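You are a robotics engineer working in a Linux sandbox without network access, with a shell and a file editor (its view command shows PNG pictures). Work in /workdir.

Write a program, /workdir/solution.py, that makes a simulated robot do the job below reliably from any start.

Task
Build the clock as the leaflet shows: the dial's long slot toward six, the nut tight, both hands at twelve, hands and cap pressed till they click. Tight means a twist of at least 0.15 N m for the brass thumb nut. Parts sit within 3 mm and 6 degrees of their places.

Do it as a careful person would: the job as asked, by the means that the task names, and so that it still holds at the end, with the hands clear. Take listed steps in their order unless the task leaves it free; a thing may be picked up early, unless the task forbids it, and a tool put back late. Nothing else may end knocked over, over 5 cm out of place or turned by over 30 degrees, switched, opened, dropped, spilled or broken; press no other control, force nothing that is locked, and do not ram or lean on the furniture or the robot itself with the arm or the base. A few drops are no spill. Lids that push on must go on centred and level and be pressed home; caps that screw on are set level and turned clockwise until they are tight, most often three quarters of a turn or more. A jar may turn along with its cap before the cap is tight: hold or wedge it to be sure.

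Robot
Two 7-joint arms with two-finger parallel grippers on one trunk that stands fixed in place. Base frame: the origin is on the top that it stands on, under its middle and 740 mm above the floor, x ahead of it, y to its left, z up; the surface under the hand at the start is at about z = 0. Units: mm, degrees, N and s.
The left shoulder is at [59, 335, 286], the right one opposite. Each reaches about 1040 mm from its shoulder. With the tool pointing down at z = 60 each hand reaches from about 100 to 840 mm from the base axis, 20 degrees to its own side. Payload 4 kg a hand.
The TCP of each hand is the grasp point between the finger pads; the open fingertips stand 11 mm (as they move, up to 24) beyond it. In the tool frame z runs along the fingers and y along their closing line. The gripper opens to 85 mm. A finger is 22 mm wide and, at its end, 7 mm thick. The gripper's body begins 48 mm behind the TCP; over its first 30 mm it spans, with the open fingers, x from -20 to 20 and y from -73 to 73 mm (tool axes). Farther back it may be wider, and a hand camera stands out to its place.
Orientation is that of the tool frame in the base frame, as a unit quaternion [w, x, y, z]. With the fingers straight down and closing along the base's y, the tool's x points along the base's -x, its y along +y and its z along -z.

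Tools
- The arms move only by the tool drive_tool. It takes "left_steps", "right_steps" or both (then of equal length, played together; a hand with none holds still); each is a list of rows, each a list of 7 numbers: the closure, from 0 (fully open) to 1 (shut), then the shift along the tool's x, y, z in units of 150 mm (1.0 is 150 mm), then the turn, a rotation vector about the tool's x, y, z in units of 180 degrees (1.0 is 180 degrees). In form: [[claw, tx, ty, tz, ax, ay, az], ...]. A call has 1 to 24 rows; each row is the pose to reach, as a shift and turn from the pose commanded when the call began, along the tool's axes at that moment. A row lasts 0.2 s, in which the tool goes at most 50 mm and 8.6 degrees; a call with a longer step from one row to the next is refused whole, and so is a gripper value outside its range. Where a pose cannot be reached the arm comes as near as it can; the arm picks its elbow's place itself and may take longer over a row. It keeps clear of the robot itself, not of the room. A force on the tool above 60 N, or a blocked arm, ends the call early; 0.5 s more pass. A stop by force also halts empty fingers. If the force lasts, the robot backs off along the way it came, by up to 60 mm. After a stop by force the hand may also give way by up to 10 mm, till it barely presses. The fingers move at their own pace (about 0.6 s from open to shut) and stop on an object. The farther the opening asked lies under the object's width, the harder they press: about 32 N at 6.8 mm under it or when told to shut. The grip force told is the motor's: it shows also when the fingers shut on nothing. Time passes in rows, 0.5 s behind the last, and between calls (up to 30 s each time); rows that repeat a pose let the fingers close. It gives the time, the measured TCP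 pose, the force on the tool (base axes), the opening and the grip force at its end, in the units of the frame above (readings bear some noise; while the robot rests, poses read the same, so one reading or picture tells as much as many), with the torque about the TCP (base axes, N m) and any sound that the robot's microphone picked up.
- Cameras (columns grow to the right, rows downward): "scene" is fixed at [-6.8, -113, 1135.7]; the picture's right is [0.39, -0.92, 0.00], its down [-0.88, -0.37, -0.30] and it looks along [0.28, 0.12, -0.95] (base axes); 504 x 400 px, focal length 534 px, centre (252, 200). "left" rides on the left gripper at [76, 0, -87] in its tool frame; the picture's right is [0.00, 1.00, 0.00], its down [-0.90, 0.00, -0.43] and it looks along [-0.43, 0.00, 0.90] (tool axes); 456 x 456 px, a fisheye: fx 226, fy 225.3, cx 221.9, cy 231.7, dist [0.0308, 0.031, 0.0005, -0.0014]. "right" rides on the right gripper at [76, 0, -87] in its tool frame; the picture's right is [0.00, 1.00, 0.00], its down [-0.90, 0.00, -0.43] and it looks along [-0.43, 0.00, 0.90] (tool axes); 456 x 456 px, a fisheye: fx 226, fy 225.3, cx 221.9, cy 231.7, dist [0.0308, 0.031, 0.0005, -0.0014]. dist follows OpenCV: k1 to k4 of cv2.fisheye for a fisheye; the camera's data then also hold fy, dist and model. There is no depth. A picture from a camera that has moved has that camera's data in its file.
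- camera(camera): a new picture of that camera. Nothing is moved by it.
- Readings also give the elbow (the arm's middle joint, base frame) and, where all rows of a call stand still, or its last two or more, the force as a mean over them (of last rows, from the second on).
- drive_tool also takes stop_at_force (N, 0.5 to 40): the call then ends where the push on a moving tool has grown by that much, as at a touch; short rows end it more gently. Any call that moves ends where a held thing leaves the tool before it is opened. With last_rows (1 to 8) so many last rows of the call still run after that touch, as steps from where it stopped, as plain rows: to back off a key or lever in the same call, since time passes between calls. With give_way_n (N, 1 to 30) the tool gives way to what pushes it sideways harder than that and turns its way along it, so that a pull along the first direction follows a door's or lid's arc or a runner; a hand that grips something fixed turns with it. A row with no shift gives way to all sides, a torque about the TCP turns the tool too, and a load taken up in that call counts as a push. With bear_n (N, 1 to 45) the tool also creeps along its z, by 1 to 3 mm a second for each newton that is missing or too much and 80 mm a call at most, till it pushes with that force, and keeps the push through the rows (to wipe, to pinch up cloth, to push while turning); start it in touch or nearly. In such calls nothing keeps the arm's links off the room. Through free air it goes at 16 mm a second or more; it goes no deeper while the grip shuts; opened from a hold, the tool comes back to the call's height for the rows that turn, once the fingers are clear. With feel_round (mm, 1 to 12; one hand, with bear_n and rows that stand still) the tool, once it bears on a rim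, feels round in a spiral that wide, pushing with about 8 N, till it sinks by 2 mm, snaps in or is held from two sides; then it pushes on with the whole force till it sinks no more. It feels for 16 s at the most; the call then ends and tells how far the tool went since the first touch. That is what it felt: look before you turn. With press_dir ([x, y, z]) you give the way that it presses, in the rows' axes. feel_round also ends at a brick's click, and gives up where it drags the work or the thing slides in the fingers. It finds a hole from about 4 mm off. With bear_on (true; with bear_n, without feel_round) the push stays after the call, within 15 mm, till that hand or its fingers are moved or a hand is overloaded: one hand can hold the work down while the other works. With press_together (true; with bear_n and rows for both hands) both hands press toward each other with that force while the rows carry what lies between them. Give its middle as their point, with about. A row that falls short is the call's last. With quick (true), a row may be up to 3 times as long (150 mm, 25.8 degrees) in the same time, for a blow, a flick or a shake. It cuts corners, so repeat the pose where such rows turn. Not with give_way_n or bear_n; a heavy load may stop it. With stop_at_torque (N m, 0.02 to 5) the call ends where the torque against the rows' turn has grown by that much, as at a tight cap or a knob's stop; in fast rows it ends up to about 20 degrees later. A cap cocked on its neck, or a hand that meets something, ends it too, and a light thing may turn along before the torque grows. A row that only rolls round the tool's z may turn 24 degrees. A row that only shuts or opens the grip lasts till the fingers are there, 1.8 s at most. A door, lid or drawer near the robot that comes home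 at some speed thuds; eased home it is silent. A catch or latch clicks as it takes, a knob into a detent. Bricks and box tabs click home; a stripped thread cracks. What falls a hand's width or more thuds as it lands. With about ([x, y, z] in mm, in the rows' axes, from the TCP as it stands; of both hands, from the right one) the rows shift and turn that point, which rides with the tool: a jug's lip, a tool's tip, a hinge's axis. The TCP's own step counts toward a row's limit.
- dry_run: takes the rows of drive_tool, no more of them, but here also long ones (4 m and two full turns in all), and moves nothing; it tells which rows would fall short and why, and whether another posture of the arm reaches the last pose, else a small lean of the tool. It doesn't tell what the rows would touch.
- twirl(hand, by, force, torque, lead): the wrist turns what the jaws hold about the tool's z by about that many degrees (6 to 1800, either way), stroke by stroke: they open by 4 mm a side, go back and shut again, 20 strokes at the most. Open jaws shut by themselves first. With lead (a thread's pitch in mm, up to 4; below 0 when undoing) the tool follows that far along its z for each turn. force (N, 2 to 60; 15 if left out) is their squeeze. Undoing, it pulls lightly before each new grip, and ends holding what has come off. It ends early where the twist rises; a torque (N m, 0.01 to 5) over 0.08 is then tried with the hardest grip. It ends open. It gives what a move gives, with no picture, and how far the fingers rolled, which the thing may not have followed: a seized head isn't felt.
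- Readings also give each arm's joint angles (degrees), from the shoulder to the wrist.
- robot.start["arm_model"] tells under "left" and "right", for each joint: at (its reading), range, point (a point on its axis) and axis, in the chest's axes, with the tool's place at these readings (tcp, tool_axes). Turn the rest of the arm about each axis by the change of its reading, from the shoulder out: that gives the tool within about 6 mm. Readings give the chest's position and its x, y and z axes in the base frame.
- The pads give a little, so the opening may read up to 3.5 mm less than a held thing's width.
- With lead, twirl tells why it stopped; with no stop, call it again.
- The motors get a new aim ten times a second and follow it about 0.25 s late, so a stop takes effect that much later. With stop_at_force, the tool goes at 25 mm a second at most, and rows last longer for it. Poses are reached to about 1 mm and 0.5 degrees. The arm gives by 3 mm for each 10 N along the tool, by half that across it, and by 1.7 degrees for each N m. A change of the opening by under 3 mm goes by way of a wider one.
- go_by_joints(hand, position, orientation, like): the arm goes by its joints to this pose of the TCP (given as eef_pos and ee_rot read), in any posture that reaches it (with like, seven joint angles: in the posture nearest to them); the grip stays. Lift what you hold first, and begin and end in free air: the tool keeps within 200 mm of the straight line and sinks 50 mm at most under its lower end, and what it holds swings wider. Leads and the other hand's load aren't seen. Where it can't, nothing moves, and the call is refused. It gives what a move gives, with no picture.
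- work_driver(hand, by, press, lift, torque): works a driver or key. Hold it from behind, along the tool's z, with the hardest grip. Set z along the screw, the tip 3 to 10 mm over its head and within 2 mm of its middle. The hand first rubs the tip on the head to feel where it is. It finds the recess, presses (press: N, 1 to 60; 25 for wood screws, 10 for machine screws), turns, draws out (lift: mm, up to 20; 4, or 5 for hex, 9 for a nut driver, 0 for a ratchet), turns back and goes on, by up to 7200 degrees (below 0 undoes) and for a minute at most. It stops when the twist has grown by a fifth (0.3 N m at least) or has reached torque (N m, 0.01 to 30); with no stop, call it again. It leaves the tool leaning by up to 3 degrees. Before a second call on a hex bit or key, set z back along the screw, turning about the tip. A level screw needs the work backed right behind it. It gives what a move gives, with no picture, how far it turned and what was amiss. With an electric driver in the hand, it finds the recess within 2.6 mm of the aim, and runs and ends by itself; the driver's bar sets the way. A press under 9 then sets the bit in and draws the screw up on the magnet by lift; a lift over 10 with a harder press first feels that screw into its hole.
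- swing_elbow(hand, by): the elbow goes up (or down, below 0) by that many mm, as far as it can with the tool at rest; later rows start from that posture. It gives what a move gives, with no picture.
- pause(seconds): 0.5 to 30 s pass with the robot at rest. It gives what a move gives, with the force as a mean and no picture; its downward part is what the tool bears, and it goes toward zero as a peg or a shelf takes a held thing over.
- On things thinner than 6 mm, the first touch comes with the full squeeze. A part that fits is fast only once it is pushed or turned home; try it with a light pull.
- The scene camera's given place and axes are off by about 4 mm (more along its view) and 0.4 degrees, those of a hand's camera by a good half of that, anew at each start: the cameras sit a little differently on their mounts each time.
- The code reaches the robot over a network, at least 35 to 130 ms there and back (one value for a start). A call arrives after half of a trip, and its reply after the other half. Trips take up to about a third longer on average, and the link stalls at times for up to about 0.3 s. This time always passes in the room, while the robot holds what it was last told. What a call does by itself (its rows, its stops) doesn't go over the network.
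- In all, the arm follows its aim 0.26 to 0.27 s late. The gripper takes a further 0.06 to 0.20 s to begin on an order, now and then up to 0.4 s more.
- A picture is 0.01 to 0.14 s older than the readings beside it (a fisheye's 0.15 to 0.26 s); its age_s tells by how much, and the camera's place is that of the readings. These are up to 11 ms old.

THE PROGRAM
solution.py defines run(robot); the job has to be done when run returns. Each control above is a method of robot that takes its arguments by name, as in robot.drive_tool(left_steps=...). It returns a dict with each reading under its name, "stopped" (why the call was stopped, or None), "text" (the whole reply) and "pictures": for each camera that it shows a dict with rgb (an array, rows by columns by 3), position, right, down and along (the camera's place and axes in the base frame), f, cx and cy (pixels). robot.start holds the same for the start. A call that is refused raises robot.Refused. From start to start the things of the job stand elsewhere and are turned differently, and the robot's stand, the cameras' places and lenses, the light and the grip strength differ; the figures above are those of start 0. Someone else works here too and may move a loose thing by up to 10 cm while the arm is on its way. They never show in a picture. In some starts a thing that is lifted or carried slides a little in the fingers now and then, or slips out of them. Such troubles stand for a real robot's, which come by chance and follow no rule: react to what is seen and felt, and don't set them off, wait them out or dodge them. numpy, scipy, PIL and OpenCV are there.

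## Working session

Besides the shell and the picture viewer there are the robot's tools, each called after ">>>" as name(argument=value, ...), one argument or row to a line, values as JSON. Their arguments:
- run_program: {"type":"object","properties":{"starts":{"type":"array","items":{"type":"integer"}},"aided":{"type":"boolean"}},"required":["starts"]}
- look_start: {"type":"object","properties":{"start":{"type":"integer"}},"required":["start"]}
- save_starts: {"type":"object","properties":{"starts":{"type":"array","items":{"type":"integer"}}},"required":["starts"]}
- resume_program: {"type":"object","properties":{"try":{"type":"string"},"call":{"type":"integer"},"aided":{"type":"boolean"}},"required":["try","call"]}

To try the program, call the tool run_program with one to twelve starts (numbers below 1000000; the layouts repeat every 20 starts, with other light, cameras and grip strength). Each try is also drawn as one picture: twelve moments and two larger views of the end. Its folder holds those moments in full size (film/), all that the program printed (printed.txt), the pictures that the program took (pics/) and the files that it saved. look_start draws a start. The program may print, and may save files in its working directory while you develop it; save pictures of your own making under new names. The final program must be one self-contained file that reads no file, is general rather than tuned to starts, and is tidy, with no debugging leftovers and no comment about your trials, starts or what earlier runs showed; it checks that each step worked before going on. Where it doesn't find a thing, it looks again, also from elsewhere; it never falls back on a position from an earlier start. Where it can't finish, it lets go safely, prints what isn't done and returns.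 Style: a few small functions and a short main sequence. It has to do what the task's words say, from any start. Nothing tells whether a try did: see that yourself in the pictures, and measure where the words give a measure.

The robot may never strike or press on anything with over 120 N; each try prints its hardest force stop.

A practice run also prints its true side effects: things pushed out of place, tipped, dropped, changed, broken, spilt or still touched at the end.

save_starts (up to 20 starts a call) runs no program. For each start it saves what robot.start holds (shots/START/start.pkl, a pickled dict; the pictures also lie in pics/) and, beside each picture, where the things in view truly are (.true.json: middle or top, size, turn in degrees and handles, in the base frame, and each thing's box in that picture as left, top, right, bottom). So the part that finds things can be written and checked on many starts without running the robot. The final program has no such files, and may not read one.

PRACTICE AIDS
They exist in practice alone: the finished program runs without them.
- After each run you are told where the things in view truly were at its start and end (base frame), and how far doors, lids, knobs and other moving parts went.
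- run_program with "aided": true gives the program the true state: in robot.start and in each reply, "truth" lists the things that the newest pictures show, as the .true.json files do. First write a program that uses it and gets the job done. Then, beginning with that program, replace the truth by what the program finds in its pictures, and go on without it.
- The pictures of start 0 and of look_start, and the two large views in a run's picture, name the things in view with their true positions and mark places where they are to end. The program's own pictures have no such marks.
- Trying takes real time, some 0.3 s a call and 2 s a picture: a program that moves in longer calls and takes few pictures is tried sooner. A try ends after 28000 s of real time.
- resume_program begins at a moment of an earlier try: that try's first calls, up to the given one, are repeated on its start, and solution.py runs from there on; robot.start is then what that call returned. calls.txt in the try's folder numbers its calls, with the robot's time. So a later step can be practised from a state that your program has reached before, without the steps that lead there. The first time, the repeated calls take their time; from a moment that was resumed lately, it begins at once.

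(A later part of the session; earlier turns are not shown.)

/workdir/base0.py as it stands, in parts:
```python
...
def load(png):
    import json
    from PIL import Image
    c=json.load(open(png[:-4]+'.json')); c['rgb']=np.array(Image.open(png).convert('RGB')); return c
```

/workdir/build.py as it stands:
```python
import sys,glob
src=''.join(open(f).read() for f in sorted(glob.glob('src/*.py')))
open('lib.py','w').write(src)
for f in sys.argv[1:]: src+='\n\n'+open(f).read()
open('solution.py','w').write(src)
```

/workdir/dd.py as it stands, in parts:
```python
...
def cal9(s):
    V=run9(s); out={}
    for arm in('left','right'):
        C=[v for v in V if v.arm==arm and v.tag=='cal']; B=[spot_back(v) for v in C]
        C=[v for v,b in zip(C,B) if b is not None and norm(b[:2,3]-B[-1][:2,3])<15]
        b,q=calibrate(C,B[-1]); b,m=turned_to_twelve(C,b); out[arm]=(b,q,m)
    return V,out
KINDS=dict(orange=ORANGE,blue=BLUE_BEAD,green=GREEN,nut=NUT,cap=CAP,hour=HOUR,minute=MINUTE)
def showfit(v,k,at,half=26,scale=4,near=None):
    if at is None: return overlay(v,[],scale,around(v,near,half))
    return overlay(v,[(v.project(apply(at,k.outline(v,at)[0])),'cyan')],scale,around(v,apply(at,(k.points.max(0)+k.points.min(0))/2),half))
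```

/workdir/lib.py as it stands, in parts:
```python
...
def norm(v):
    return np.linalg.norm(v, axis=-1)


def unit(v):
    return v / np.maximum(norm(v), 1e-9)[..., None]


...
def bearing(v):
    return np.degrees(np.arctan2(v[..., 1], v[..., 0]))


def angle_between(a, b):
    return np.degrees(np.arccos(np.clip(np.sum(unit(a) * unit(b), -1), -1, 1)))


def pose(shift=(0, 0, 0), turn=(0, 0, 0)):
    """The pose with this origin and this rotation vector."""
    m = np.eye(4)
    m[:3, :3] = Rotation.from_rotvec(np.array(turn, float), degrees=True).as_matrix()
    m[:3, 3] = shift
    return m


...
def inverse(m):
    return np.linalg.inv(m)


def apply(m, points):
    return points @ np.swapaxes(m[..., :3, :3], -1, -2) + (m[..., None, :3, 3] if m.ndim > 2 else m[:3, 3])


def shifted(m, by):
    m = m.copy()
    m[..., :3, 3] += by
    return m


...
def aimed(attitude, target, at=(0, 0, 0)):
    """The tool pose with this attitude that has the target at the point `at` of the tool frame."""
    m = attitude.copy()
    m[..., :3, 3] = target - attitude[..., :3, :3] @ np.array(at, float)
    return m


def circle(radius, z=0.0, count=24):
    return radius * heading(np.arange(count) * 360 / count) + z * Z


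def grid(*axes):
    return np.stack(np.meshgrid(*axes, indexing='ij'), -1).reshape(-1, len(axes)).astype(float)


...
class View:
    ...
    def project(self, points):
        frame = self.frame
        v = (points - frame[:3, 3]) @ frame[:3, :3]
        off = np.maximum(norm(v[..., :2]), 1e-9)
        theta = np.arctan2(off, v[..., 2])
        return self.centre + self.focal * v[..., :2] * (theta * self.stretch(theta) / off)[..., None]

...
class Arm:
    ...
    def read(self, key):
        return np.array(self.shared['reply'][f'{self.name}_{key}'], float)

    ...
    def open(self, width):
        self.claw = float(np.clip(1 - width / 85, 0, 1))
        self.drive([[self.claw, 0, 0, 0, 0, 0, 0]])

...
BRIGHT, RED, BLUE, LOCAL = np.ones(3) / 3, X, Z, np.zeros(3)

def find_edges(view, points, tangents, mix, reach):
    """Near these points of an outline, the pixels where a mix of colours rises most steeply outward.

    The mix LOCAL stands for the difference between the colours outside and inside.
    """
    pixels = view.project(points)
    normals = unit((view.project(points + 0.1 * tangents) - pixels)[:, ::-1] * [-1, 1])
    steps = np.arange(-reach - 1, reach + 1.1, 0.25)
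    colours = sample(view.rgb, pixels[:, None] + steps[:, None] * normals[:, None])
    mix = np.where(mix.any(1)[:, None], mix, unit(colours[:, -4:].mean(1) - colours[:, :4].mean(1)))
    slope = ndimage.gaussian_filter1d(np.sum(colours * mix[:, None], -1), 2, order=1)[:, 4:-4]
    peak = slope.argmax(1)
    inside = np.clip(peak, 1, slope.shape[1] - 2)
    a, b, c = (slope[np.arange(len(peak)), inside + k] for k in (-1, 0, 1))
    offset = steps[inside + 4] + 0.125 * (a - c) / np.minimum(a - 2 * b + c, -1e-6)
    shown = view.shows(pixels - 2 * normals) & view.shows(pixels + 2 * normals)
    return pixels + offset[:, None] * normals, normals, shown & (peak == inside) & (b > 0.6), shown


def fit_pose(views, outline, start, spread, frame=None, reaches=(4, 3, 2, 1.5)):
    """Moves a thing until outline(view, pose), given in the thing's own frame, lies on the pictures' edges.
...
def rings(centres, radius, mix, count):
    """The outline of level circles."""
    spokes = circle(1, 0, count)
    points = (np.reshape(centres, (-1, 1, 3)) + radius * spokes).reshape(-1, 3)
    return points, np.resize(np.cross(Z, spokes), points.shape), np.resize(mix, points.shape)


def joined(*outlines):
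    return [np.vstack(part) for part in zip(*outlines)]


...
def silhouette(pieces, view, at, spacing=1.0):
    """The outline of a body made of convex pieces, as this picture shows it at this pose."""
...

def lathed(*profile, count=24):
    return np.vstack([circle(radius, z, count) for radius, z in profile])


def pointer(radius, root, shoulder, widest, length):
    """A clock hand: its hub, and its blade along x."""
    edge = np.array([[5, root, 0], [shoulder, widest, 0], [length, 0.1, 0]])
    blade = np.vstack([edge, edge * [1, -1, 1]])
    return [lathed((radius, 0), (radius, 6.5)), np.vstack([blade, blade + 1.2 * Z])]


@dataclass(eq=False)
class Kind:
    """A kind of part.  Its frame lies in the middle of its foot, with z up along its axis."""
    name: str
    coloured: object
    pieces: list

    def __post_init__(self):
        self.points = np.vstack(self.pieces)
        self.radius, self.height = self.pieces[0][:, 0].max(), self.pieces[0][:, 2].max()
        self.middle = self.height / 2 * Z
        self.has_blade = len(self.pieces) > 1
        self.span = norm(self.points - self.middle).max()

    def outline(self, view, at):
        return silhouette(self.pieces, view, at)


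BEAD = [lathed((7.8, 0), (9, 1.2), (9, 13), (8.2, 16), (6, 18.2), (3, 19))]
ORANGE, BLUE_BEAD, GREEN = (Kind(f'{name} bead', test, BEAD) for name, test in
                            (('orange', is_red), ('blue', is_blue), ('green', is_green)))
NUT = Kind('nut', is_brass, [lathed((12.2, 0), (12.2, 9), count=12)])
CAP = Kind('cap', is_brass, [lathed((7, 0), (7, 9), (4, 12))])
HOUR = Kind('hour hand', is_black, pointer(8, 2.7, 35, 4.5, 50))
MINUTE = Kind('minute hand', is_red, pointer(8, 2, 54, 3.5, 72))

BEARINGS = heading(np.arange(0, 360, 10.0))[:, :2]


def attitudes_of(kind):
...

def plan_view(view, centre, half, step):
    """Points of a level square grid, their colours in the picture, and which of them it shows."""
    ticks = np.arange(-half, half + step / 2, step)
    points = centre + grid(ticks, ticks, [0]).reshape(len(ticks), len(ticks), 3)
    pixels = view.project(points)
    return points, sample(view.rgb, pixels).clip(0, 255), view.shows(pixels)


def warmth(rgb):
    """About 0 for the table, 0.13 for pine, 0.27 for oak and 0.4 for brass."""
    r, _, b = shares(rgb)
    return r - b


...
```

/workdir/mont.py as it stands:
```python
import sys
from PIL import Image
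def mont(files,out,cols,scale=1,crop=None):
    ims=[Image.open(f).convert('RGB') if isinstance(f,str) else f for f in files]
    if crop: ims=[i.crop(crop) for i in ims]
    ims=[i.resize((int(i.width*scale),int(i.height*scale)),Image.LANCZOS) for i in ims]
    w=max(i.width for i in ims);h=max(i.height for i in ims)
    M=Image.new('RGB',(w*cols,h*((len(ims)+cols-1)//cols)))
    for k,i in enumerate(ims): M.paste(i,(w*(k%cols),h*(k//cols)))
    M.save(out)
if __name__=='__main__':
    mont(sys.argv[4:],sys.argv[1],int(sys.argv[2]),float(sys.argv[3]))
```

```bash
cd /workdir
python3 - <<'E'
s=open('src/e_parts.py').read()
head=s[:s.index('def lathed')]
new='''def lathed(*profile, count=24):
    return np.vstack([circle(radius, z, count) for radius, z in profile])


def pointer(radius, height, root, shoulder, widest, length):
    """A clock hand: its hub, and its blade along x."""
    edge = np.array([[5, root, 0], [shoulder, widest, 0], [length, 0.1, 0]])
    blade = np.vstack([edge, edge * [1, -1, 1]])
    return [lathed((radius, 0), (radius, height)), np.vstack([blade, blade + 1.2 * Z])]


@dataclass(eq=False)
class Kind:
    """A kind of part.  Its frame lies in the middle of its foot, with z up along its axis."""
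    name: str
    coloured: object
    pieces: list
    bore: float = 0.0

    def __post_init__(self):
        self.points = np.vstack(self.pieces)
        self.radius, self.height = self.pieces[0][:, 0].max(), self.pieces[0][:, 2].max()
        self.has_blade = len(self.pieces) > 1
        self.middle = self.height / 2 * Z
        self.centre = self.middle + self.has_blade * self.points[:, 0].max() / 3 * X
        self.span = norm(self.points - self.centre).max()

    def outline(self, view, at):
        parts = [silhouette(self.pieces, view, at)]
        eye = unit(apply(inverse(at), view.origin) - self.middle)
        if self.bore and abs(eye[2]) > 0.3:
            face = (eye[2] > 0) * self.height * Z
            points, tangents, mix = rings(face, self.bore, BRIGHT, 16)
            parts.append((points, tangents * np.sign(eye[2]), mix))
        return joined(*parts)


BEAD = [lathed((8.2, 0), (9, 0.8), (9, 14), (8.2, 16.3), (6, 18.2), (3, 19))]
ORANGE, BLUE_BEAD, GREEN = (Kind(f'{name} bead', test, BEAD) for name, test in
                            (('orange', is_red), ('blue', is_blue), ('green', is_green)))
NUT = Kind('nut', is_brass, [lathed((12, 0), (12, 9))], 4.2)
CAP = Kind('cap', is_brass, [lathed((7, 0), (7, 9), (4, 12))])
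HOUR = Kind('hour hand', is_black, pointer(8, 6.5, 2.7, 35, 4.5, 50), 2.8)
MINUTE = Kind('minute hand', is_red, pointer(8, 6.5, 2, 54, 3.5, 72), 1.7)
CELL = 0.7


def tilt_of(poses):
    return angle_between(poses[..., :3, 2], Z)


def attitudes_of(kind, upright):
    """The ways in which a part may stand, or else lean and lie."""
    if kind.has_blade:
        angles = grid(np.arange(0, 360, 3), [0], [0]) if upright else grid(
            np.arange(0, 360, 4), [-12, 0, 12], [-80, -40, 0, 40, 80, 180])
    else:
        angles = np.zeros((1, 3)) if upright else grid(
            np.arange(0, 360, 15), [20, 35, 50, 70, 90] if kind is NUT else [25, 60, 90, 180], [0])
    poses = np.tile(np.eye(4), (len(angles), 1, 1))
    poses[:, :3, :3] = Rotation.from_euler('ZYX', angles, degrees=True).as_matrix()
    return poses


def edge_field(image, faint):
    """Two channels that give the doubled direction of edges; all but faint edges count alike."""
    along, across = (np.atleast_3d(ndimage.gaussian_filter(image, 1, order, axes=(0, 1))) for order in ((1, 0), (0, 1)))
    a, b, mixed = (along ** 2).sum(-1), (across ** 2).sum(-1), (along * across).sum(-1)
    return np.dstack([a - b, 2 * mixed]) / (a + b + faint ** 2)[..., None]


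def cast(eye, points, centre):
    """The cells of a plan view about a centre in which an eye sees these points."""
    return (eye + (points - eye) * (centre[2] - eye[2]) / (points[:, 2:] - eye[2]) - centre)[:, :2] / CELL


def template(kind, eye, at, centre):
    """Weights for a plan view's edges and colour that add up to 1 where it shows the part."""
    half = int(kind.span * 1.25 / CELL) + 5
    shape = np.zeros((2 * half + 1,) * 2, np.uint8)
    for piece in kind.pieces:
        corners = (16 * (cast(eye, apply(at, piece), centre)[:, ::-1] + half)).astype(np.int32)
        cv2.fillConvexPoly(shape, cv2.convexHull(corners), 255, cv2.LINE_AA, 4)
    shape = shape.astype(np.float32) / 255
    edges = edge_field(shape, 0.3)
    border = cv2.dilate(shape, np.ones((7, 7))) - shape
    return np.dstack([0.7 * edges / norm(edges).sum(), 0.3 * (shape / shape.sum() - border / border.sum())])


def match(kind, views, near, attitudes, reach):
    """For each attitude, the pose near a point at which the part matches the pictures best, and how well."""
    poses = aimed(attitudes, near, kind.centre)
    shifts = grid(*[np.arange(-reach, reach + 0.1)] * 2, np.arange(-10, 11, 2))
    scores = np.zeros((len(poses), len(shifts)), np.float32)
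    for view in views:
        cells = cast(view.origin, near + shifts, near).round().astype(int)
        margin = np.abs(cells).max()
        _, rgb, shown = plan_view(view, near, (margin + int(kind.span * 1.25 / CELL) + 5) * CELL, CELL)
        field = (np.dstack([edge_field(rgb, 3), kind.coloured(rgb)]) * shown[..., None]).astype(np.float32)
        for score, at in zip(scores, poses):
            response = cv2.matchTemplate(field, template(kind, view.origin, at, near).astype(np.float32), cv2.TM_CCORR)
            score += response[tuple((cells + margin).T)] / len(views)
    return shifted(poses, shifts[scores.argmax(1)]), scores.max(1)


def measure(kind, views, near, reach=16):
    """A loose part's pose from close pictures, and the share of its outline that they bear out."""
    best, best_share = None, 0
    for upright in (True, False):
        poses, scores = match(kind, views, near, attitudes_of(kind, upright), reach)
        for _ in range(1 if upright else 3):
            guess = poses[scores.argmax()]
            scores[angle_between(poses[:, :3, 2], guess[:3, 2]) < 30] = 0
            tipping = 0.01 if upright else 10
            at, share = fit_pose(views, kind.outline, guess, (3, 3, 3, tipping, tipping, 10),
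                                 guess @ pose(kind.middle), (2.5, 2, 1.5, 1.5))
            DEBUG.append((round(float(tilt_of(at))), round(share, 2), round(float(scores.max()), 2)))  # DEBUG
            if share + 0.05 * upright > best_share:
                best, best_share = at, share + 0.05 * upright
        if best_share > 0.95:
            break
    return best, best_share
DEBUG = []  # DEBUG
'''
open('src/e_parts.py','w').write(head+new)
s=open('src/f_back.py').read()
i=s.index('def plan_view'); j=s.index('def warmth')
pv=s[i:j]; s=s[:i]+s[j:]
open('src/f_back.py','w').write(s)
d=open('src/d_see.py').read()
d=d.replace('def find_edges',pv+'def find_edges')
open('src/d_see.py','w').write(d)
E
cat > t/tp.py <<'E'
import sys,time; sys.path.insert(0,'.')
from dd import *
import lib,pickle
o=[];o2=[];keep=[]
for s in (0,6,8,15,17,18):
    V,c=cal9(s); print(s)
    G={}
    for v in V:
        if v.tag in KINDS: G.setdefault((v.tag,tuple(v.target)),[]).append(v)
    for (tag,t),vs in G.items():
        if len(sys.argv)>1 and tag not in sys.argv: continue
        k=KINDS[tag]; lib.DEBUG.clear(); t0=time.time(); at,sc=measure(k,vs,np.array(t),35 if k.has_blade else 20)
        print('  ',tag,len(vs),np.array(t).round(),None if at is None else (apply(at,k.middle).round(1).tolist(),round(float(tilt_of(at))),round(float(sc),2)),[tuple(float(x) for x in d) for d in lib.DEBUG],round(time.time()-t0,1))
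        keep.append((s,tag,vs,at,sc))
        if k.has_blade: o2+=[showfit(v,k,at,70,2,t) for v in vs]
        else: o+=[showfit(vs[-1],k,at,24,3,t)]
if o: mont(o,'v/a.png',10)
if o2: mont(o2,'v/b.png',6)
pickle.dump(keep,open('v/keep.pkl','wb'))
E
python3 build.py; time python3 t/tp.py
```

```text
0
   orange 2 [374. 392.  10.] ([374.8, 392.1, 8.4], 0, 0.93) [(0.0, 0.88, 0.0), (176.0, 0.92, 0.74), (19.0, 0.54, 0.72), (20.0, 0.61, 0.7)] 0.7
   blue 2 [445. 139.  19.] ([446.7, 138.0, 16.3], 172, 0.73) [(0.0, 0.54, 0.0), (172.0, 0.73, 0.73), (16.0, 0.69, 0.7), (54.0, 0.73, 0.7)] 0.7
   blue 2 [387. 271.  19.] ([387.6, 270.2, 18.0], 17, 0.83) [(0.0, 0.61, 0.0), (171.0, 0.71, 0.72), (17.0, 0.83, 0.7), (28.0, 0.61, 0.7)] 0.6
   blue 2 [193. 288.  10.] ([193.8, 287.0, 11.0], 0, 0.77) [(0.0, 0.72, 0.0), (12.0, 0.7, 0.69), (20.0, 0.62, 0.67), (66.0, 0.62, 0.66)] 0.7
   green 2 [247. 332.  10.] ([247.4, 331.4, 10.1], 0, 1.02) [(0.0, 0.97, 0.0)] 0.1
   green 2 [288. 391.  10.] ([288.2, 390.3, 9.2], 0, 0.99) [(0.0, 0.94, 0.0)] 0.0
   cap 2 [ 343. -322.   10.] ([344.9, -321.9, 16.1], 0, 1.05) [(0.0, 1.0, 0.0)] 0.0
   minute 2 [ 298. -285.   10.] ([301.0, -285.1, 15.4], 0, 0.78) [(0.0, 0.73, 0.0), (11.0, 0.71, 0.65), (18.0, 0.7, 0.65), (170.0, 0.64, 0.63)] 47.1
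   hour 2 [ 373. -557.   10.] ([375.6, -555.6, 2.2], 0, 0.77) [(0.0, 0.72, 0.0), (5.0, 0.75, 0.73), (175.0, 0.73, 0.71), (10.0, 0.61, 0.67)] 28.6
   nut 2 [ 428. -253.   10.] ([428.6, -252.3, 18.4], 0, 0.69) [(0.0, 0.64, 0.0), (11.0, 0.58, 0.78), (46.0, 0.52, 0.77), (3.0, 0.68, 0.74)] 0.8
6
   orange 2 [ 97. 171.  10.] ([97.3, 171.1, 10.1], 0, 0.99) [(0.0, 0.94, 0.0)] 0.0
   blue 2 [310.  25.  10.] ([309.9, 25.9, 11.0], 0, 0.94) [(0.0, 0.89, 0.0), (178.0, 0.92, 0.69), (21.0, 0.56, 0.65), (18.0, 0.61, 0.64)] 0.8
   blue 2 [125. 127.  10.] ([125.3, 127.2, 10.1], 0, 0.88) [(0.0, 0.83, 0.0), (177.0, 0.83, 0.7), (79.0, 0.61, 0.68), (28.0, 0.67, 0.65)] 0.7
   blue 2 [  93. -144.   10.] ([93.6, -143.6, 9.9], 0, 0.92) [(0.0, 0.87, 0.0), (29.0, 0.56, 0.63), (30.0, 0.66, 0.62), (177.0, 0.76, 0.58)] 0.6
   green 2 [-27. 224.  10.] ([-27.0, 223.4, 9.5], 0, 0.86) [(0.0, 0.81, 0.0), (177.0, 0.85, 0.73), (35.0, 0.69, 0.72), (27.0, 0.63, 0.71)] 0.7
   green 2 [396. 152.  10.] ([396.1, 152.4, 11.9], 0, 0.99) [(0.0, 0.94, 0.0)] 0.1
   cap 2 [ 198. -366.   10.] ([203.6, -364.6, 17.8], 0, 1.05) [(0.0, 1.0, 0.0)] 0.0
   minute 2 [ 234. -311.   10.] ([239.0, -311.9, 14.8], 0, 0.89) [(0.0, 0.84, 0.0), (5.0, 0.87, 0.82), (8.0, 0.84, 0.79), (172.0, 0.65, 0.66)] 63.5
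   hour 2 [ 121. -553.   10.] ([122.2, -551.1, 3.1], 0, 0.85) [(0.0, 0.8, 0.0), (3.0, 0.84, 0.8), (175.0, 0.8, 0.78), (15.0, 0.59, 0.77)] 31.3
   nut 2 [ 369. -289.   10.] ([370.6, -287.8, 13.1], 48, 0.91) [(0.0, 0.51, 0.0), (48.0, 0.91, 0.74), (42.0, 0.46, 0.73), (18.0, 0.58, 0.73)] 0.9
8
   orange 2 [239. 284.   9.] ([240.5, 284.2, 9.8], 93, 0.96) [(0.0, 0.53, 0.0), (93.0, 0.96, 0.75), (20.0, 0.61, 0.75), (75.0, 0.71, 0.75)] 0.9
   blue 1 [406. 249.   9.] ([406.0, 248.6, 15.1], 85, 0.81) [(0.0, 0.71, 0.0), (85.0, 0.81, 0.61), (26.0, 0.61, 0.61), (90.0, 0.57, 0.6)] 1.0
   blue 2 [202.  21.   9.] ([202.6, 20.4, 8.5], 90, 0.84) [(0.0, 0.39, 0.0), (90.0, 0.84, 0.72), (55.0, 0.59, 0.72), (27.0, 0.52, 0.71)] 1.3
   green 2 [270.  20.   9.] ([270.5, 19.7, 8.6], 88, 0.9) [(0.0, 0.47, 0.0), (88.0, 0.9, 0.65), (107.0, 0.62, 0.64), (83.0, 0.73, 0.63)] 1.0
   green 1 [155. 289.  10.] ([152.3, 288.6, 5.8], 0, 0.9) [(0.0, 0.85, 0.0), (24.0, 0.78, 0.74), (93.0, 0.73, 0.73), (90.0, 0.75, 0.7)] 0.6
   green 2 [106.  17.  10.] ([106.5, 16.8, 10.2], 0, 0.89) [(0.0, 0.84, 0.0), (27.0, 0.7, 0.63), (66.0, 0.7, 0.63), (178.0, 0.82, 0.61)] 1.1
   cap 1 [ 142. -387.   10.] ([135.0, -390.7, 3.7], 0, 0.67) [(0.0, 0.62, 0.0), (178.0, 0.62, 0.92), (87.0, 0.56, 0.9), (97.0, 0.5, 0.9)] 0.5
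   minute 2 [ 181. -353.   10.] ([184.9, -356.3, 16.9], 0, 0.98) [(0.0, 0.93, 0.0)] 4.3
   hour 2 [ 183. -586.   10.] ([177.1, -590.5, 3.8], 0, 0.76) [(0.0, 0.71, 0.0), (4.0, 0.7, 0.7), (27.0, 0.58, 0.69), (173.0, 0.71, 0.63)] 37.3
   nut 2 [ 307. -349.   10.] ([306.8, -354.3, 15.5], 0, 0.87) [(0.0, 0.82, 0.0), (12.0, 0.69, 0.79), (52.0, 0.55, 0.78), (51.0, 0.64, 0.77)] 1.3
15
   orange 1 [513. -40.   9.] ([509.7, -37.1, 13.3], 59, 0.86) [(0.0, 0.51, 0.0), (26.0, 0.65, 0.8), (59.0, 0.86, 0.79), (58.0, 0.7, 0.79)] 0.6
   blue 2 [190.  54.  10.] ([189.7, 53.8, 8.9], 0, 0.95) [(0.0, 0.9, 0.0)] 0.1
   blue 2 [463. -73.  10.] ([463.4, -73.6, 10.2], 0, 0.92) [(0.0, 0.87, 0.0), (179.0, 0.88, 0.71), (31.0, 0.62, 0.7), (11.0, 0.66, 0.66)] 1.0
   blue 2 [212. 197.  10.] ([211.7, 197.3, 8.9], 0, 0.95) [(0.0, 0.9, 0.0), (20.0, 0.69, 0.75), (179.0, 0.92, 0.74), (18.0, 0.56, 0.72)] 0.9
   green 2 [352. 165.  10.] ([352.7, 164.7, 9.7], 0, 0.99) [(0.0, 0.94, 0.0)] 0.1
   green 2 [ 139. -259.   10.] ([139.3, -258.3, 9.6], 0, 0.98) [(0.0, 0.93, 0.0)] 0.1
   cap 2 [ 130. -460.   10.] ([124.7, -458.7, 6.3], 0, 1.03) [(0.0, 0.98, 0.0)] 0.1
   minute 2 [ 209. -463.   10.] ([206.3, -459.4, 3.8], 0, 0.92) [(0.0, 0.87, 0.0), (1.0, 0.88, 0.8), (7.0, 0.82, 0.78), (20.0, 0.71, 0.77)] 60.2
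   hour 2 [ 292. -641.   10.] ([291.5, -636.4, 16.0], 13, 0.81) [(0.0, 0.64, 0.0), (13.0, 0.81, 0.65), (161.0, 0.78, 0.64), (37.0, 0.63, 0.61)] 43.2
   nut 2 [ 400. -393.   10.] ([399.2, -389.8, 10.5], 54, 0.92) [(0.0, 0.58, 0.0), (39.0, 0.52, 0.73), (54.0, 0.92, 0.72), (27.0, 0.5, 0.71)] 1.3
17
   green 2 [227.  24.   9.] ([227.5, 24.1, 9.4], 94, 0.89) [(0.0, 0.5, 0.0), (94.0, 0.89, 0.7), (24.0, 0.84, 0.7), (68.0, 0.82, 0.68)] 1.0
   orange 2 [193. 198.  10.] ([193.3, 198.7, 10.7], 0, 1.02) [(0.0, 0.97, 0.0)] 0.1
   blue 2 [445.  89.  19.] ([444.9, 90.7, 12.8], 167, 0.75) [(0.0, 0.49, 0.0), (167.0, 0.75, 0.75), (25.0, 0.65, 0.72), (17.0, 0.66, 0.72)] 1.0
   blue 2 [431. 285.  10.] ([431.5, 285.8, 10.1], 0, 1.01) [(0.0, 0.96, 0.0)] 0.1
   green 2 [188. 147.  10.] ([187.5, 147.0, 9.8], 0, 0.82) [(0.0, 0.77, 0.0), (27.0, 0.55, 0.67), (176.0, 0.81, 0.66), (21.0, 0.59, 0.65)] 1.0
   green 2 [187.   8.  10.] ([187.7, 8.5, 9.1], 0, 0.95) [(0.0, 0.9, 0.0)] 0.1
   cap 2 [ 301. -448.   10.] ([302.7, -443.0, 18.9], 0, 0.99) [(0.0, 0.94, 0.0)] 0.1
   minute 2 [ 191. -363.   10.] ([192.9, -359.0, 8.0], 86, 0.89) [(0.0, 0.38, 0.0), (86.0, 0.89, 0.73), (66.0, 0.52, 0.72), (165.0, 0.59, 0.68)] 57.6
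   hour 2 [ 189. -543.   10.] ([186.8, -539.4, 2.1], 0, 0.7) [(0.0, 0.65, 0.0), (20.0, 0.55, 0.68), (176.0, 0.66, 0.68), (6.0, 0.64, 0.61)] 36.9
   nut 2 [ 458. -357.   10.] ([453.0, -356.3, 14.6], 0, 0.82) [(0.0, 0.77, 0.0), (13.0, 0.63, 0.73), (46.0, 0.65, 0.73), (43.0, 0.6, 0.71)] 1.2
18
   blue 1 [512. 209.   9.] ([509.5, 202.8, 17.1], 73, 0.81) [(0.0, 0.39, 0.0), (81.0, 0.81, 0.8), (73.0, 0.81, 0.79), (90.0, 0.61, 0.75)] 0.6
   orange 2 [211. 333.  10.] ([211.8, 333.8, 11.1], 0, 0.91) [(0.0, 0.86, 0.0), (18.0, 0.69, 0.8), (179.0, 0.81, 0.8), (14.0, 0.78, 0.79)] 1.2
   blue 1 [148. 344.  10.] ([146.8, 345.0, 7.9], 9, 0.96) [(0.0, 0.75, 0.0), (17.0, 0.74, 0.85), (63.0, 0.71, 0.84), (9.0, 0.96, 0.84)] 0.6
   blue 2 [438. 125.  10.] ([438.5, 125.8, 10.3], 0, 0.94) [(0.0, 0.89, 0.0), (177.0, 0.93, 0.7), (25.0, 0.52, 0.68), (24.0, 0.66, 0.66)] 1.0
   green 2 [482. 137.  10.] ([482.9, 138.1, 11.6], 0, 0.89) [(0.0, 0.84, 0.0), (18.0, 0.75, 0.67), (178.0, 0.88, 0.66), (17.0, 0.78, 0.63)] 1.0
   green 2 [329. 255.  19.] ([328.8, 255.6, 19.7], 13, 0.87) [(0.0, 0.8, 0.0), (169.0, 0.85, 0.72), (13.0, 0.87, 0.7), (12.0, 0.86, 0.7)] 1.0
   cap 2 [ 281. -224.   10.] ([301.1, -208.8, 18.6], 63, 0.48) [(0.0, 0.42, 0.0), (61.0, 0.47, 0.16), (93.0, 0.46, 0.14), (63.0, 0.48, 0.14)] 0.9
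   minute 2 [ 197. -105.   10.] ([235.5, -95.9, 6.6], 75, 0.47) [(0.0, 0.34, 0.0), (75.0, 0.47, 0.31), (68.0, 0.46, 0.3), (4.0, 0.32, 0.3)] 49.9
   hour 2 [ 189. -409.   10.] ([222.9, -390.7, 20.8], 82, 0.46) [(0.0, 0.34, 0.0), (74.0, 0.4, 0.33), (39.0, 0.38, 0.28), (82.0, 0.46, 0.28)] 29.7
   nut 2 [ 401. -202.   10.] ([392.0, -213.0, 17.0], 1, 0.72) [(0.0, 0.66, 0.0), (43.0, 0.65, 0.8), (29.0, 0.49, 0.8), (1.0, 0.72, 0.79)] 0.8
real	8m53.222s
user	8m47.900s
sys	0m5.195s
```

```bash
cd /workdir; ls -la v/a.png v/b.png v/keep.pkl; wc -l src/*.py
```

```text
-rw-r--r-- 1 agent agent    757318 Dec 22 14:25 v/a.png
-rw-r--r-- 1 agent agent   1242352 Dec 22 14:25 v/b.png
-rw-r--r-- 1 agent agent 308255560 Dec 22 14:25 v/keep.pkl
  161 src/a_geo.py
  158 src/b_arm.py
  147 src/c_plan.py
  108 src/d_see.py
  158 src/e_parts.py
   72 src/f_back.py
  804 total
```

View /workdir/v/b.png

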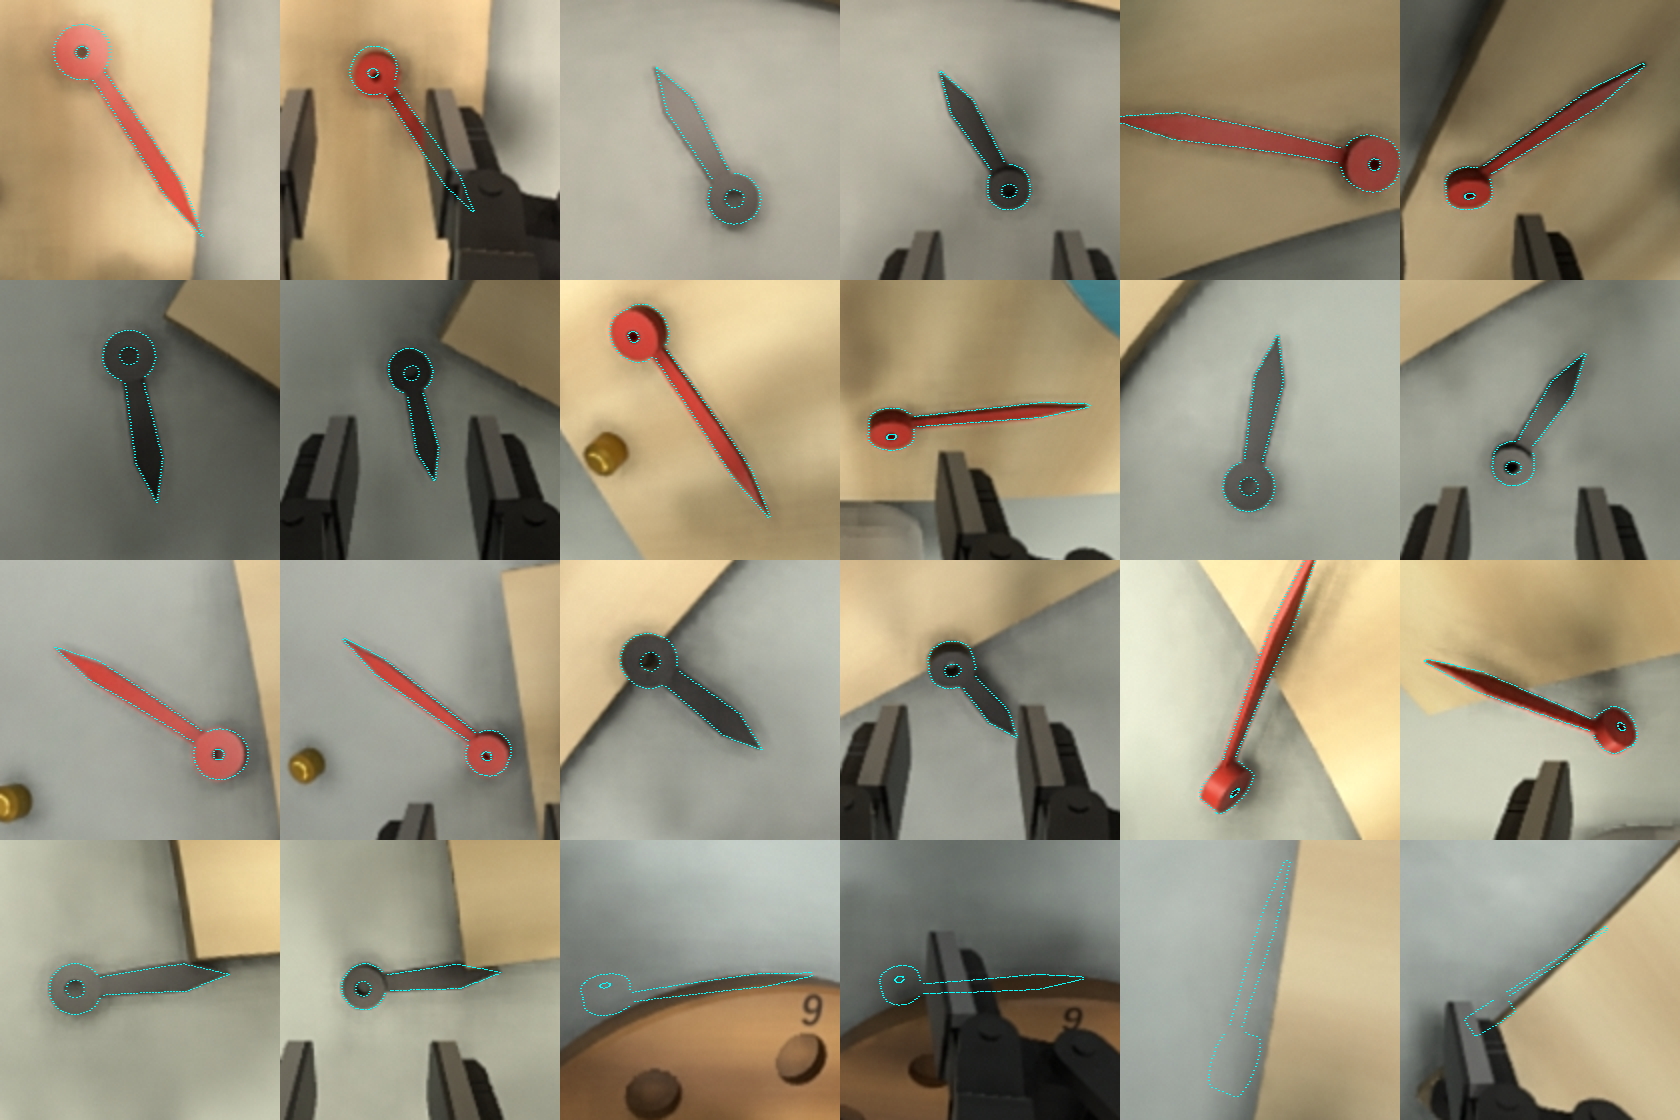

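```bash
cd /workdir; cat > t/shape.py <<'E'
import sys; sys.path.insert(0,'.')
from dd import *
import pickle
keep=pickle.load(open('v/keep.pkl','rb'))
def mk(tag,p):
    if tag=='bead': return Kind('b',None,[lathed((p[0]-p[1],0),(p[0],p[1]),(p[0],p[2]),(p[0]-.7,p[3]),(6.3,p[4]),(3.3,p[5]),count=48)])
    if tag=='nut': return Kind('n',None,[lathed((p[0],0),(p[0],p[1]),count=48)],p[2])
    if tag=='cap': return Kind('c',None,[lathed((p[0],0),(p[0],p[1]),(p[2],p[3]),count=48)])
    edge=np.array([[5,p[2],0],[p[3],p[4],0],[p[5],p[6],0]]); bl=np.vstack([edge,edge*[1,-1,1]])
    return Kind('h',None,[lathed((p[0],0),(p[0],p[1]),count=48),np.vstack([bl+p[9]*Z,bl+(p[7]+p[9])*Z])],p[8])
P=dict(bead=[9,.8,14,16.3,18.2,19],nut=[12,9,4.2],cap=[7,9,4,12],hour=[8,6.5,2.7,35,4.5,50,.1,1.2,2.8,0],minute=[8,6.5,2,54,3.5,72,.1,1.2,1.7,0])
for tag in P:
    I=[[vs,at] for s,t,vs,at,sc in keep if (t==tag or tag=='bead' and t in('orange','blue','green')) and sc>.68 and len(vs)>1 and (tilt_of(at)<1 or 40<tilt_of(at)<100 or tag=='hour')]
    p=np.array(P[tag],float); p0=p.copy()
    for it in range(4):
        k=mk(tag,p); E=[]
        for inst in I:
            vs,at=inst; tip=.01 if tilt_of(at)<1 else 10
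            at,sh=fit_pose(vs,k.outline,at,(3,3,3,tip,tip,10),at@pose(k.middle),(2,1.5)); inst[1]=at
            e=[]
            for v in vs:
                pts,tan,mix=k.outline(v,at); u,n,good,_=find_edges(v,apply(at,pts),tan@at[:3,:3].T,mix,2)
                hole=mix.any(1); piece=np.where(hole,-1,(norm(pts[:,:2])>k.radius+.2).astype(int))
                e.append((v,u[good],n[good],piece[good],pts[hole,2][0]>1 if hole.any() else 1))
            E.append((at,e,sh))
        def res(x):
            k=mk(tag,x[:len(p)]); out=[(x[:len(p)]-p0)/3]
            for i,(at,e,_) in enumerate(E):
                d=x[len(p)+3*i:][:3]; a=shifted(at,d)
                for v,u,n,pc,top in e:
                    for j in set(pc):
                        pts=k.pieces[j] if j>=0 else circle(k.bore,k.height*top,48)
                        out.append((u[pc==j]*n[pc==j]).sum(1)-(n[pc==j]@v.project(apply(a,pts)).T).max(1))
            return np.concatenate(out)
        r=least_squares(res,np.r_[p,np.zeros(3*len(I))],loss='cauchy',f_scale=.4,diff_step=None,max_nfev=8); p=r.x[:len(p)]
    print(tag,len(I),p.round(2).tolist(),'med',np.median(abs(r.fun)).round(2),'shares',np.array([e[2] for e in E]).round(2).tolist(),'footz',[round(float(e[0][2,3]),1) for e in E])
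E
time python3 t/shape.py
```

```text
bead 27 [8.74, 0.83, 14.5, 16.26, 17.87, 18.74] med 0.25 shares [0.81, 0.7, 0.84, 0.86, 0.98, 0.94, 0.88, 0.95, 0.81, 0.89, 0.93, 0.86, 0.84, 0.85, 0.92, 0.95, 0.95, 0.86, 0.91, 0.9, 0.97, 0.97, 0.79, 0.88, 0.93, 0.97, 0.84] footz [-0.9, 1.4, 0.7, -0.1, 0.6, 1.5, 0.7, 0.4, 1.1, 5.5, 7.6, 8.0, 8.8, 0.8, -0.4, 0.9, -0.1, 0.0, 0.8, 9.9, 0.7, 0.5, 0.9, -0.0, 1.6, 0.8, 2.7]
nut 5 [11.43, 9.34, 4.26] med 0.31 shares [0.79, 0.93, 0.84, 0.87, 0.91] footz [15.0, 9.9, 11.1, 7.8, 10.1]
cap 4 [6.89, 9.12, 4.03, 11.74] med 0.2 shares [0.99, 1.0, 0.95, 0.98] footz [10.2, 11.9, 0.3, 12.9]
hour 5 [7.98, 6.06, 3.36, 34.78, 5.1, 49.5, 0.27, 1.34, 2.89, -0.69] med 0.18 shares [0.93, 0.96, 0.93, 0.94, 0.91] footz [-1.0, -0.3, 0.1, 13.1, -0.8]
minute 5 [7.85, 6.11, 2.3, 50.25, 3.52, 71.32, 0.18, 1.2, 1.65, -0.18] med 0.21 shares [0.8, 0.97, 0.99, 0.94, 0.91] footz [12.6, 11.8, 14.2, 0.6, 8.4]
real	0m31.200s
user	0m37.993s
sys	0m0.710s
```

```bash
cd /workdir; rm v/keep.pkl; python3 - <<'E'
s=open('src/e_parts.py').read()
s=s.replace('''def pointer(radius, height, root, shoulder, widest, length):
    """A clock hand: its hub, and its blade along x."""
    edge = np.array([[5, root, 0], [shoulder, widest, 0], [length, 0.1, 0]])
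    blade = np.vstack([edge, edge * [1, -1, 1]])
    return [lathed((radius, 0), (radius, height)), np.vstack([blade, blade + 1.2 * Z])]''','''def pointer(root, widest, length):
    """A clock hand: its hub, and its blade along x."""
    edge = np.array([[5, root, 0], [0.7 * length, widest, 0], [length, 0.1, 0]])
    blade = np.vstack([edge, edge * [1, -1, 1]])
    return [lathed((8, 0), (8, 6.4)), np.vstack([blade, blade + 1.3 * Z])]''')
s=s.replace("BEAD = [lathed((8.2, 0), (9, 0.8), (9, 14), (8.2, 16.3), (6, 18.2), (3, 19))]","BEAD = [lathed((8, 0), (8.8, 0.8), (8.8, 14.5), (8.1, 16.4), (6.3, 18), (3.3, 18.9))]")
s=s.replace("lathed((12, 0), (12, 9))], 4.2","lathed((11.6, 0), (11.6, 9))], 4.25")
s=s.replace("lathed((7, 0), (7, 9), (4, 12))","lathed((6.9, 0), (6.9, 9.1), (4, 11.8))")
s=s.replace("pointer(8, 6.5, 2.7, 35, 4.5, 50), 2.8","pointer(3.4, 5.1, 50), 2.9").replace("pointer(8, 6.5, 2, 54, 3.5, 72), 1.7","pointer(2.3, 3.5, 72), 1.65")
i=s.index('def attitudes_of'); j=s.index('def edge_field')
s=s[:i]+'''def turned(*angles):
    """Attitudes for all combinations of these turns about z, y and x."""
    angles = grid(*angles)
    poses = np.tile(np.eye(4), (len(angles), 1, 1))
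    poses[:, :3, :3] = Rotation.from_euler('ZYX', angles, degrees=True).as_matrix()
    return poses


def leaning_attitudes(kind, yaw):
    """The ways in which a part may lean or lie; a blade points roughly along yaw."""
    if kind.has_blade:
        return turned(yaw + np.arange(-8, 9, 4), [-14, 0, 14], [-80, -40, 0, 40, 80, 180])
    return turned(np.arange(0, 360, 15), [20, 35, 50, 70, 90] if kind is NUT else [25, 60, 90, 180], [0])


'''+s[j:]
i=s.index('def match')
s=s[:i]+'''def match(kind, views, near, attitudes, reach, rise=10):
    """For each attitude, the pose near a point at which the part matches the pictures best, and how well."""
    poses = aimed(attitudes, near, kind.centre)
    shifts = grid(*[np.arange(-reach, reach + 0.1)] * 2, np.arange(-rise, rise + 1, 2))
    scores = np.zeros((len(poses), len(shifts)), np.float32)
    for view in views:
        cells = cast(view.origin, near + shifts, near).round().astype(int)
        margin = np.abs(cells).max()
        _, rgb, shown = plan_view(view, near, (margin + int(kind.span * 1.25 / CELL) + 5) * CELL, CELL)
        field = (np.dstack([edge_field(rgb, 3), kind.coloured(rgb)]) * shown[..., None]).astype(np.float32)
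        for score, at in zip(scores, poses):
            response = cv2.matchTemplate(field, template(kind, view.origin, at, near).astype(np.float32), cv2.TM_CCORR)
            score += response[tuple((cells + margin).T)] / len(views)
    return shifted(poses, shifts[scores.argmax(1)]), scores.max(1)


def refine(kind, views, guess, spread):
    return fit_pose(views, kind.outline, guess, spread, pose(apply(guess, kind.middle)), (2.5, 2, 1.5, 1.5))


def measure(kind, views, near, reach=18):
    """A part's pose from close pictures; None if they don't show it near that point."""
    poses, scores = match(kind, views, near, turned(np.arange(0, 360 if kind.has_blade else 1, 3), [0], [0]), reach)
    if scores.max() < 0.36:
        return None
    best, best_share = refine(kind, views, poses[scores.argmax()], (3, 3, 3, 0.01, 0.01, 10))
    DEBUG.append((0, round(best_share, 2), round(float(scores.max()), 2)))  # DEBUG
    if best_share < 0.9:
        poses, scores = match(kind, views, apply(best, kind.centre), leaning_attitudes(kind, bearing(best[:3, 0])), 10)
        best_share += 0.1
        for _ in range(3):
            at, share = refine(kind, views, poses[scores.argmax()], (3, 3, 3, 10, 10, 10))
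            DEBUG.append((round(float(tilt_of(at))), round(share, 2), round(float(scores.max()), 2)))  # DEBUG
            scores[angle_between(poses[:, :3, 2], poses[scores.argmax(), :3, 2]) < 30] = 0
            share -= 0.15 * (tilt_of(at) > 125 and not kind.has_blade)
            if share > best_share:
                best, best_share = at, share
    return best if best_share > 0.6 else None


def measure_held(kind, view, grip):
    """A held part's pose in the tool frame, starting from what it was; None if the picture lacks it."""
    guess, tool = view.tool @ grip, view.tool
    turns = turned(np.arange(-24, 25, 3), [-12, 0, 12], [0]) if kind.has_blade else turned([0], [0], [0])
    poses, scores = match(kind, [view], apply(guess, kind.centre), guess @ turns, 12 if kind.has_blade else 5, 0)
    guess = shifted(poses[scores.argmax()], 0 * Z)
    at, share = fit_pose([view], kind.outline, guess, (2, 1, 0.3, 0.5, 4, 10), aimed(tool, apply(guess, kind.middle)),
                         (2.5, 2, 1.5, 1.5))
    return inverse(tool) @ at, share
DEBUG = []  # DEBUG
'''
open('src/e_parts.py','w').write(s)
E
cat > t/tp.py <<'E'
import sys,time; sys.path.insert(0,'.')
from dd import *
import lib,pickle
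o=[];o2=[]
for s in (0,6,8,15,17,18):
    V,c=cal9(s); print(s)
    G={}
    for v in V:
        if v.tag in KINDS: G.setdefault((v.tag,tuple(v.target)),[]).append(v)
    for (tag,t),vs in G.items():
        if len(sys.argv)>1 and tag not in sys.argv: continue
        k=KINDS[tag]; lib.DEBUG.clear(); t0=time.time(); at=measure(k,vs,np.array(t),35 if k.has_blade else 20)
        if at is None or len(lib.DEBUG)>1 or k.has_blade: print('  ',tag,len(vs),None if at is None else (at[:3,3].round(1).tolist(),round(float(tilt_of(at)))),[tuple(float(x) for x in d) for d in lib.DEBUG],round(time.time()-t0,1))
        if k.has_blade: o2+=[showfit(v,k,at,70,2,t) for v in vs]
        else: o+=[showfit(v,k,at,24,3,t) for v in vs if len(lib.DEBUG)>1]
if o: mont(o,'v/a.png',10)
if o2: mont(o2,'v/b.png',6)
E
python3 build.py; time python3 t/tp.py
```

```text
0
   orange 2 ([374.5, 392.0, -1.1], 0) [(0.0, 0.81, 0.86), (176.0, 0.92, 0.84), (9.0, 0.71, 0.78), (25.0, 0.71, 0.73)] 0.7
   blue 2 ([441.3, 136.7, 16.8], 56) [(0.0, 0.55, 0.79), (174.0, 0.67, 0.78), (24.0, 0.58, 0.74), (56.0, 0.75, 0.72)] 0.6
   blue 2 ([389.4, 272.6, 8.9], 18) [(0.0, 0.49, 0.79), (169.0, 0.64, 0.78), (18.0, 0.77, 0.73), (16.0, 0.67, 0.71)] 0.6
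   blue 2 ([193.6, 286.9, 1.3], 0) [(0.0, 0.71, 0.78), (14.0, 0.71, 0.76), (21.0, 0.6, 0.7), (66.0, 0.61, 0.69)] 0.7
   green 2 ([247.6, 331.6, 0.7], 0) [(0.0, 0.88, 0.79), (15.0, 0.77, 0.75), (174.0, 0.94, 0.74), (8.0, 0.81, 0.72)] 0.6
   minute 2 ([301.0, -285.1, 12.2], 0) [(0.0, 0.81, 0.65), (3.0, 0.8, 0.67), (170.0, 0.78, 0.66), (15.0, 0.76, 0.66)] 4.7
   hour 2 ([375.5, -555.8, -1.4], 0) [(0.0, 0.92, 0.72)] 2.2
   nut 2 ([428.7, -252.2, 14.4], 0) [(0.0, 0.68, 0.79), (47.0, 0.51, 0.77), (40.0, 0.44, 0.75), (6.0, 0.67, 0.75)] 0.7
6
   blue 2 ([125.2, 127.3, 1.1], 0) [(0.0, 0.88, 0.78), (178.0, 0.89, 0.74), (29.0, 0.65, 0.69), (79.0, 0.61, 0.69)] 0.6
   blue 2 ([93.6, -143.5, 0.3], 0) [(0.0, 0.9, 0.69), (178.0, 0.95, 0.66), (29.0, 0.73, 0.65), (21.0, 0.67, 0.63)] 0.5
   green 2 ([-27.1, 223.1, 0.3], 0) [(0.0, 0.78, 0.8), (177.0, 0.84, 0.79), (19.0, 0.72, 0.74), (27.0, 0.61, 0.74)] 0.5
   green 2 ([396.1, 152.3, 3.9], 0) [(0.0, 0.84, 0.79), (176.0, 0.99, 0.74), (23.0, 0.63, 0.67), (22.0, 0.72, 0.64)] 0.5
   minute 2 ([239.1, -311.9, 11.6], 0) [(0.0, 0.98, 0.86)] 3.6
   hour 2 ([122.2, -551.1, -0.9], 0) [(0.0, 0.96, 0.78)] 2.1
   nut 2 ([370.9, -291.1, 10.1], 46) [(0.0, 0.61, 0.77), (46.0, 0.95, 0.79), (14.0, 0.68, 0.75), (47.0, 0.57, 0.75)] 0.6
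8
   orange 2 ([238.7, 277.6, 7.5], 68) [(0.0, 0.5, 0.7), (68.0, 0.65, 0.73), (174.0, 0.6, 0.73), (64.0, 0.64, 0.73)] 0.7
   blue 1 ([405.9, 247.3, 6.4], 0) [(0.0, 0.67, 0.56), (23.0, 0.66, 0.59), (89.0, 0.68, 0.57), (93.0, 0.74, 0.57)] 0.4
   blue 2 ([204.1, 29.7, 8.1], 90) [(0.0, 0.43, 0.67), (90.0, 0.86, 0.79), (89.0, 0.8, 0.78), (55.0, 0.68, 0.77)] 0.6
   green 2 ([268.1, 29.0, 8.7], 89) [(0.0, 0.46, 0.57), (89.0, 0.84, 0.69), (85.0, 0.69, 0.67), (100.0, 0.62, 0.63)] 0.6
   green 1 ([153.0, 288.6, -2.9], 0) [(0.0, 0.89, 0.69), (24.0, 0.56, 0.74), (88.0, 0.45, 0.73), (84.0, 0.75, 0.72)] 0.3
   green 2 ([106.6, 16.8, 0.8], 0) [(0.0, 0.87, 0.7), (21.0, 0.77, 0.66), (179.0, 0.84, 0.65), (67.0, 0.69, 0.62)] 0.9
   cap 1 ([133.5, -390.6, 6.3], 88) [(0.0, 0.48, 0.93), (179.0, 0.59, 0.92), (88.0, 0.71, 0.89), (98.0, 0.66, 0.86)] 0.4
   minute 2 ([185.1, -356.3, 14.0], 0) [(0.0, 0.98, 0.88)] 5.1
   hour 2 ([177.0, -590.7, -0.6], 0) [(0.0, 0.92, 0.72)] 3.0
   nut 2 ([306.8, -354.2, 11.3], 0) [(0.0, 0.82, 0.79), (55.0, 0.64, 0.78), (10.0, 0.76, 0.78), (49.0, 0.67, 0.77)] 1.0
15
   orange 1 ([510.4, -35.0, 5.7], 0) [(0.0, 0.58, 0.62), (66.0, 0.62, 0.78), (57.0, 0.52, 0.78), (28.0, 0.64, 0.78)] 0.4
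   minute 2 ([206.3, -459.4, 0.4], 0) [(0.0, 0.92, 0.84)] 4.7
   hour 2 ([291.6, -635.6, 12.8], 14) [(0.0, 0.57, 0.62), (14.0, 0.93, 0.66), (26.0, 0.7, 0.62), (29.0, 0.62, 0.58)] 4.9
   nut 2 ([399.1, -393.3, 7.9], 51) [(0.0, 0.59, 0.76), (51.0, 0.9, 0.8), (24.0, 0.58, 0.76), (37.0, 0.58, 0.76)] 0.9
17
   green 2 ([232.7, 32.1, 10.0], 93) [(0.0, 0.56, 0.62), (93.0, 0.9, 0.74), (69.0, 0.81, 0.71), (25.0, 0.81, 0.7)] 0.7
   blue 2 ([449.8, 90.1, 7.6], 29) [(0.0, 0.44, 0.81), (165.0, 0.77, 0.81), (29.0, 0.67, 0.77), (26.0, 0.55, 0.75)] 0.8
   green 2 ([187.4, 147.0, 0.7], 0) [(0.0, 0.8, 0.73), (177.0, 0.87, 0.7), (14.0, 0.67, 0.67), (23.0, 0.56, 0.66)] 0.7
   green 2 ([187.7, 8.6, -0.2], 0) [(0.0, 0.9, 0.75), (177.0, 0.96, 0.73), (24.0, 0.66, 0.68), (95.0, 0.52, 0.65)] 0.8
   minute 2 None [(0.0, 0.4, 0.6), (81.0, 0.51, 0.6), (176.0, 0.5, 0.58), (87.0, 0.46, 0.56)] 7.9
   hour 2 ([186.8, -539.4, -1.4], 0) [(0.0, 0.93, 0.66)] 3.2
   nut 2 ([453.1, -356.1, 10.3], 0) [(0.0, 0.88, 0.74), (3.0, 0.87, 0.74), (41.0, 0.65, 0.73), (38.0, 0.58, 0.72)] 1.0
18
   blue 1 ([496.3, 198.1, 23.4], 88) [(0.0, 0.45, 0.7), (88.0, 0.63, 0.77), (89.0, 0.55, 0.75), (57.0, 0.4, 0.75)] 0.4
   blue 1 ([143.9, 344.9, -3.9], 0) [(0.0, 0.8, 0.86), (87.0, 0.61, 0.86), (16.0, 0.46, 0.86), (174.0, 0.57, 0.86)] 0.4
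   green 2 ([483.0, 138.2, 2.9], 0) [(0.0, 0.84, 0.74), (175.0, 0.89, 0.68), (23.0, 0.72, 0.66), (17.0, 0.65, 0.66)] 0.7
   green 2 ([329.2, 255.2, 10.0], 0) [(0.0, 0.81, 0.78), (168.0, 0.85, 0.77), (14.0, 0.88, 0.72), (13.0, 0.84, 0.71)] 0.8
   cap 2 None [] 0.0
   minute 2 None [] 4.0
   hour 2 None [] 2.8
   nut 2 ([391.7, -212.8, 11.7], 0) [(0.0, 0.85, 0.81), (0.0, 0.85, 0.8), (48.0, 0.6, 0.8), (1.0, 0.86, 0.8)] 0.9
real	1m23.955s
user	1m22.729s
sys	0m0.579s
```

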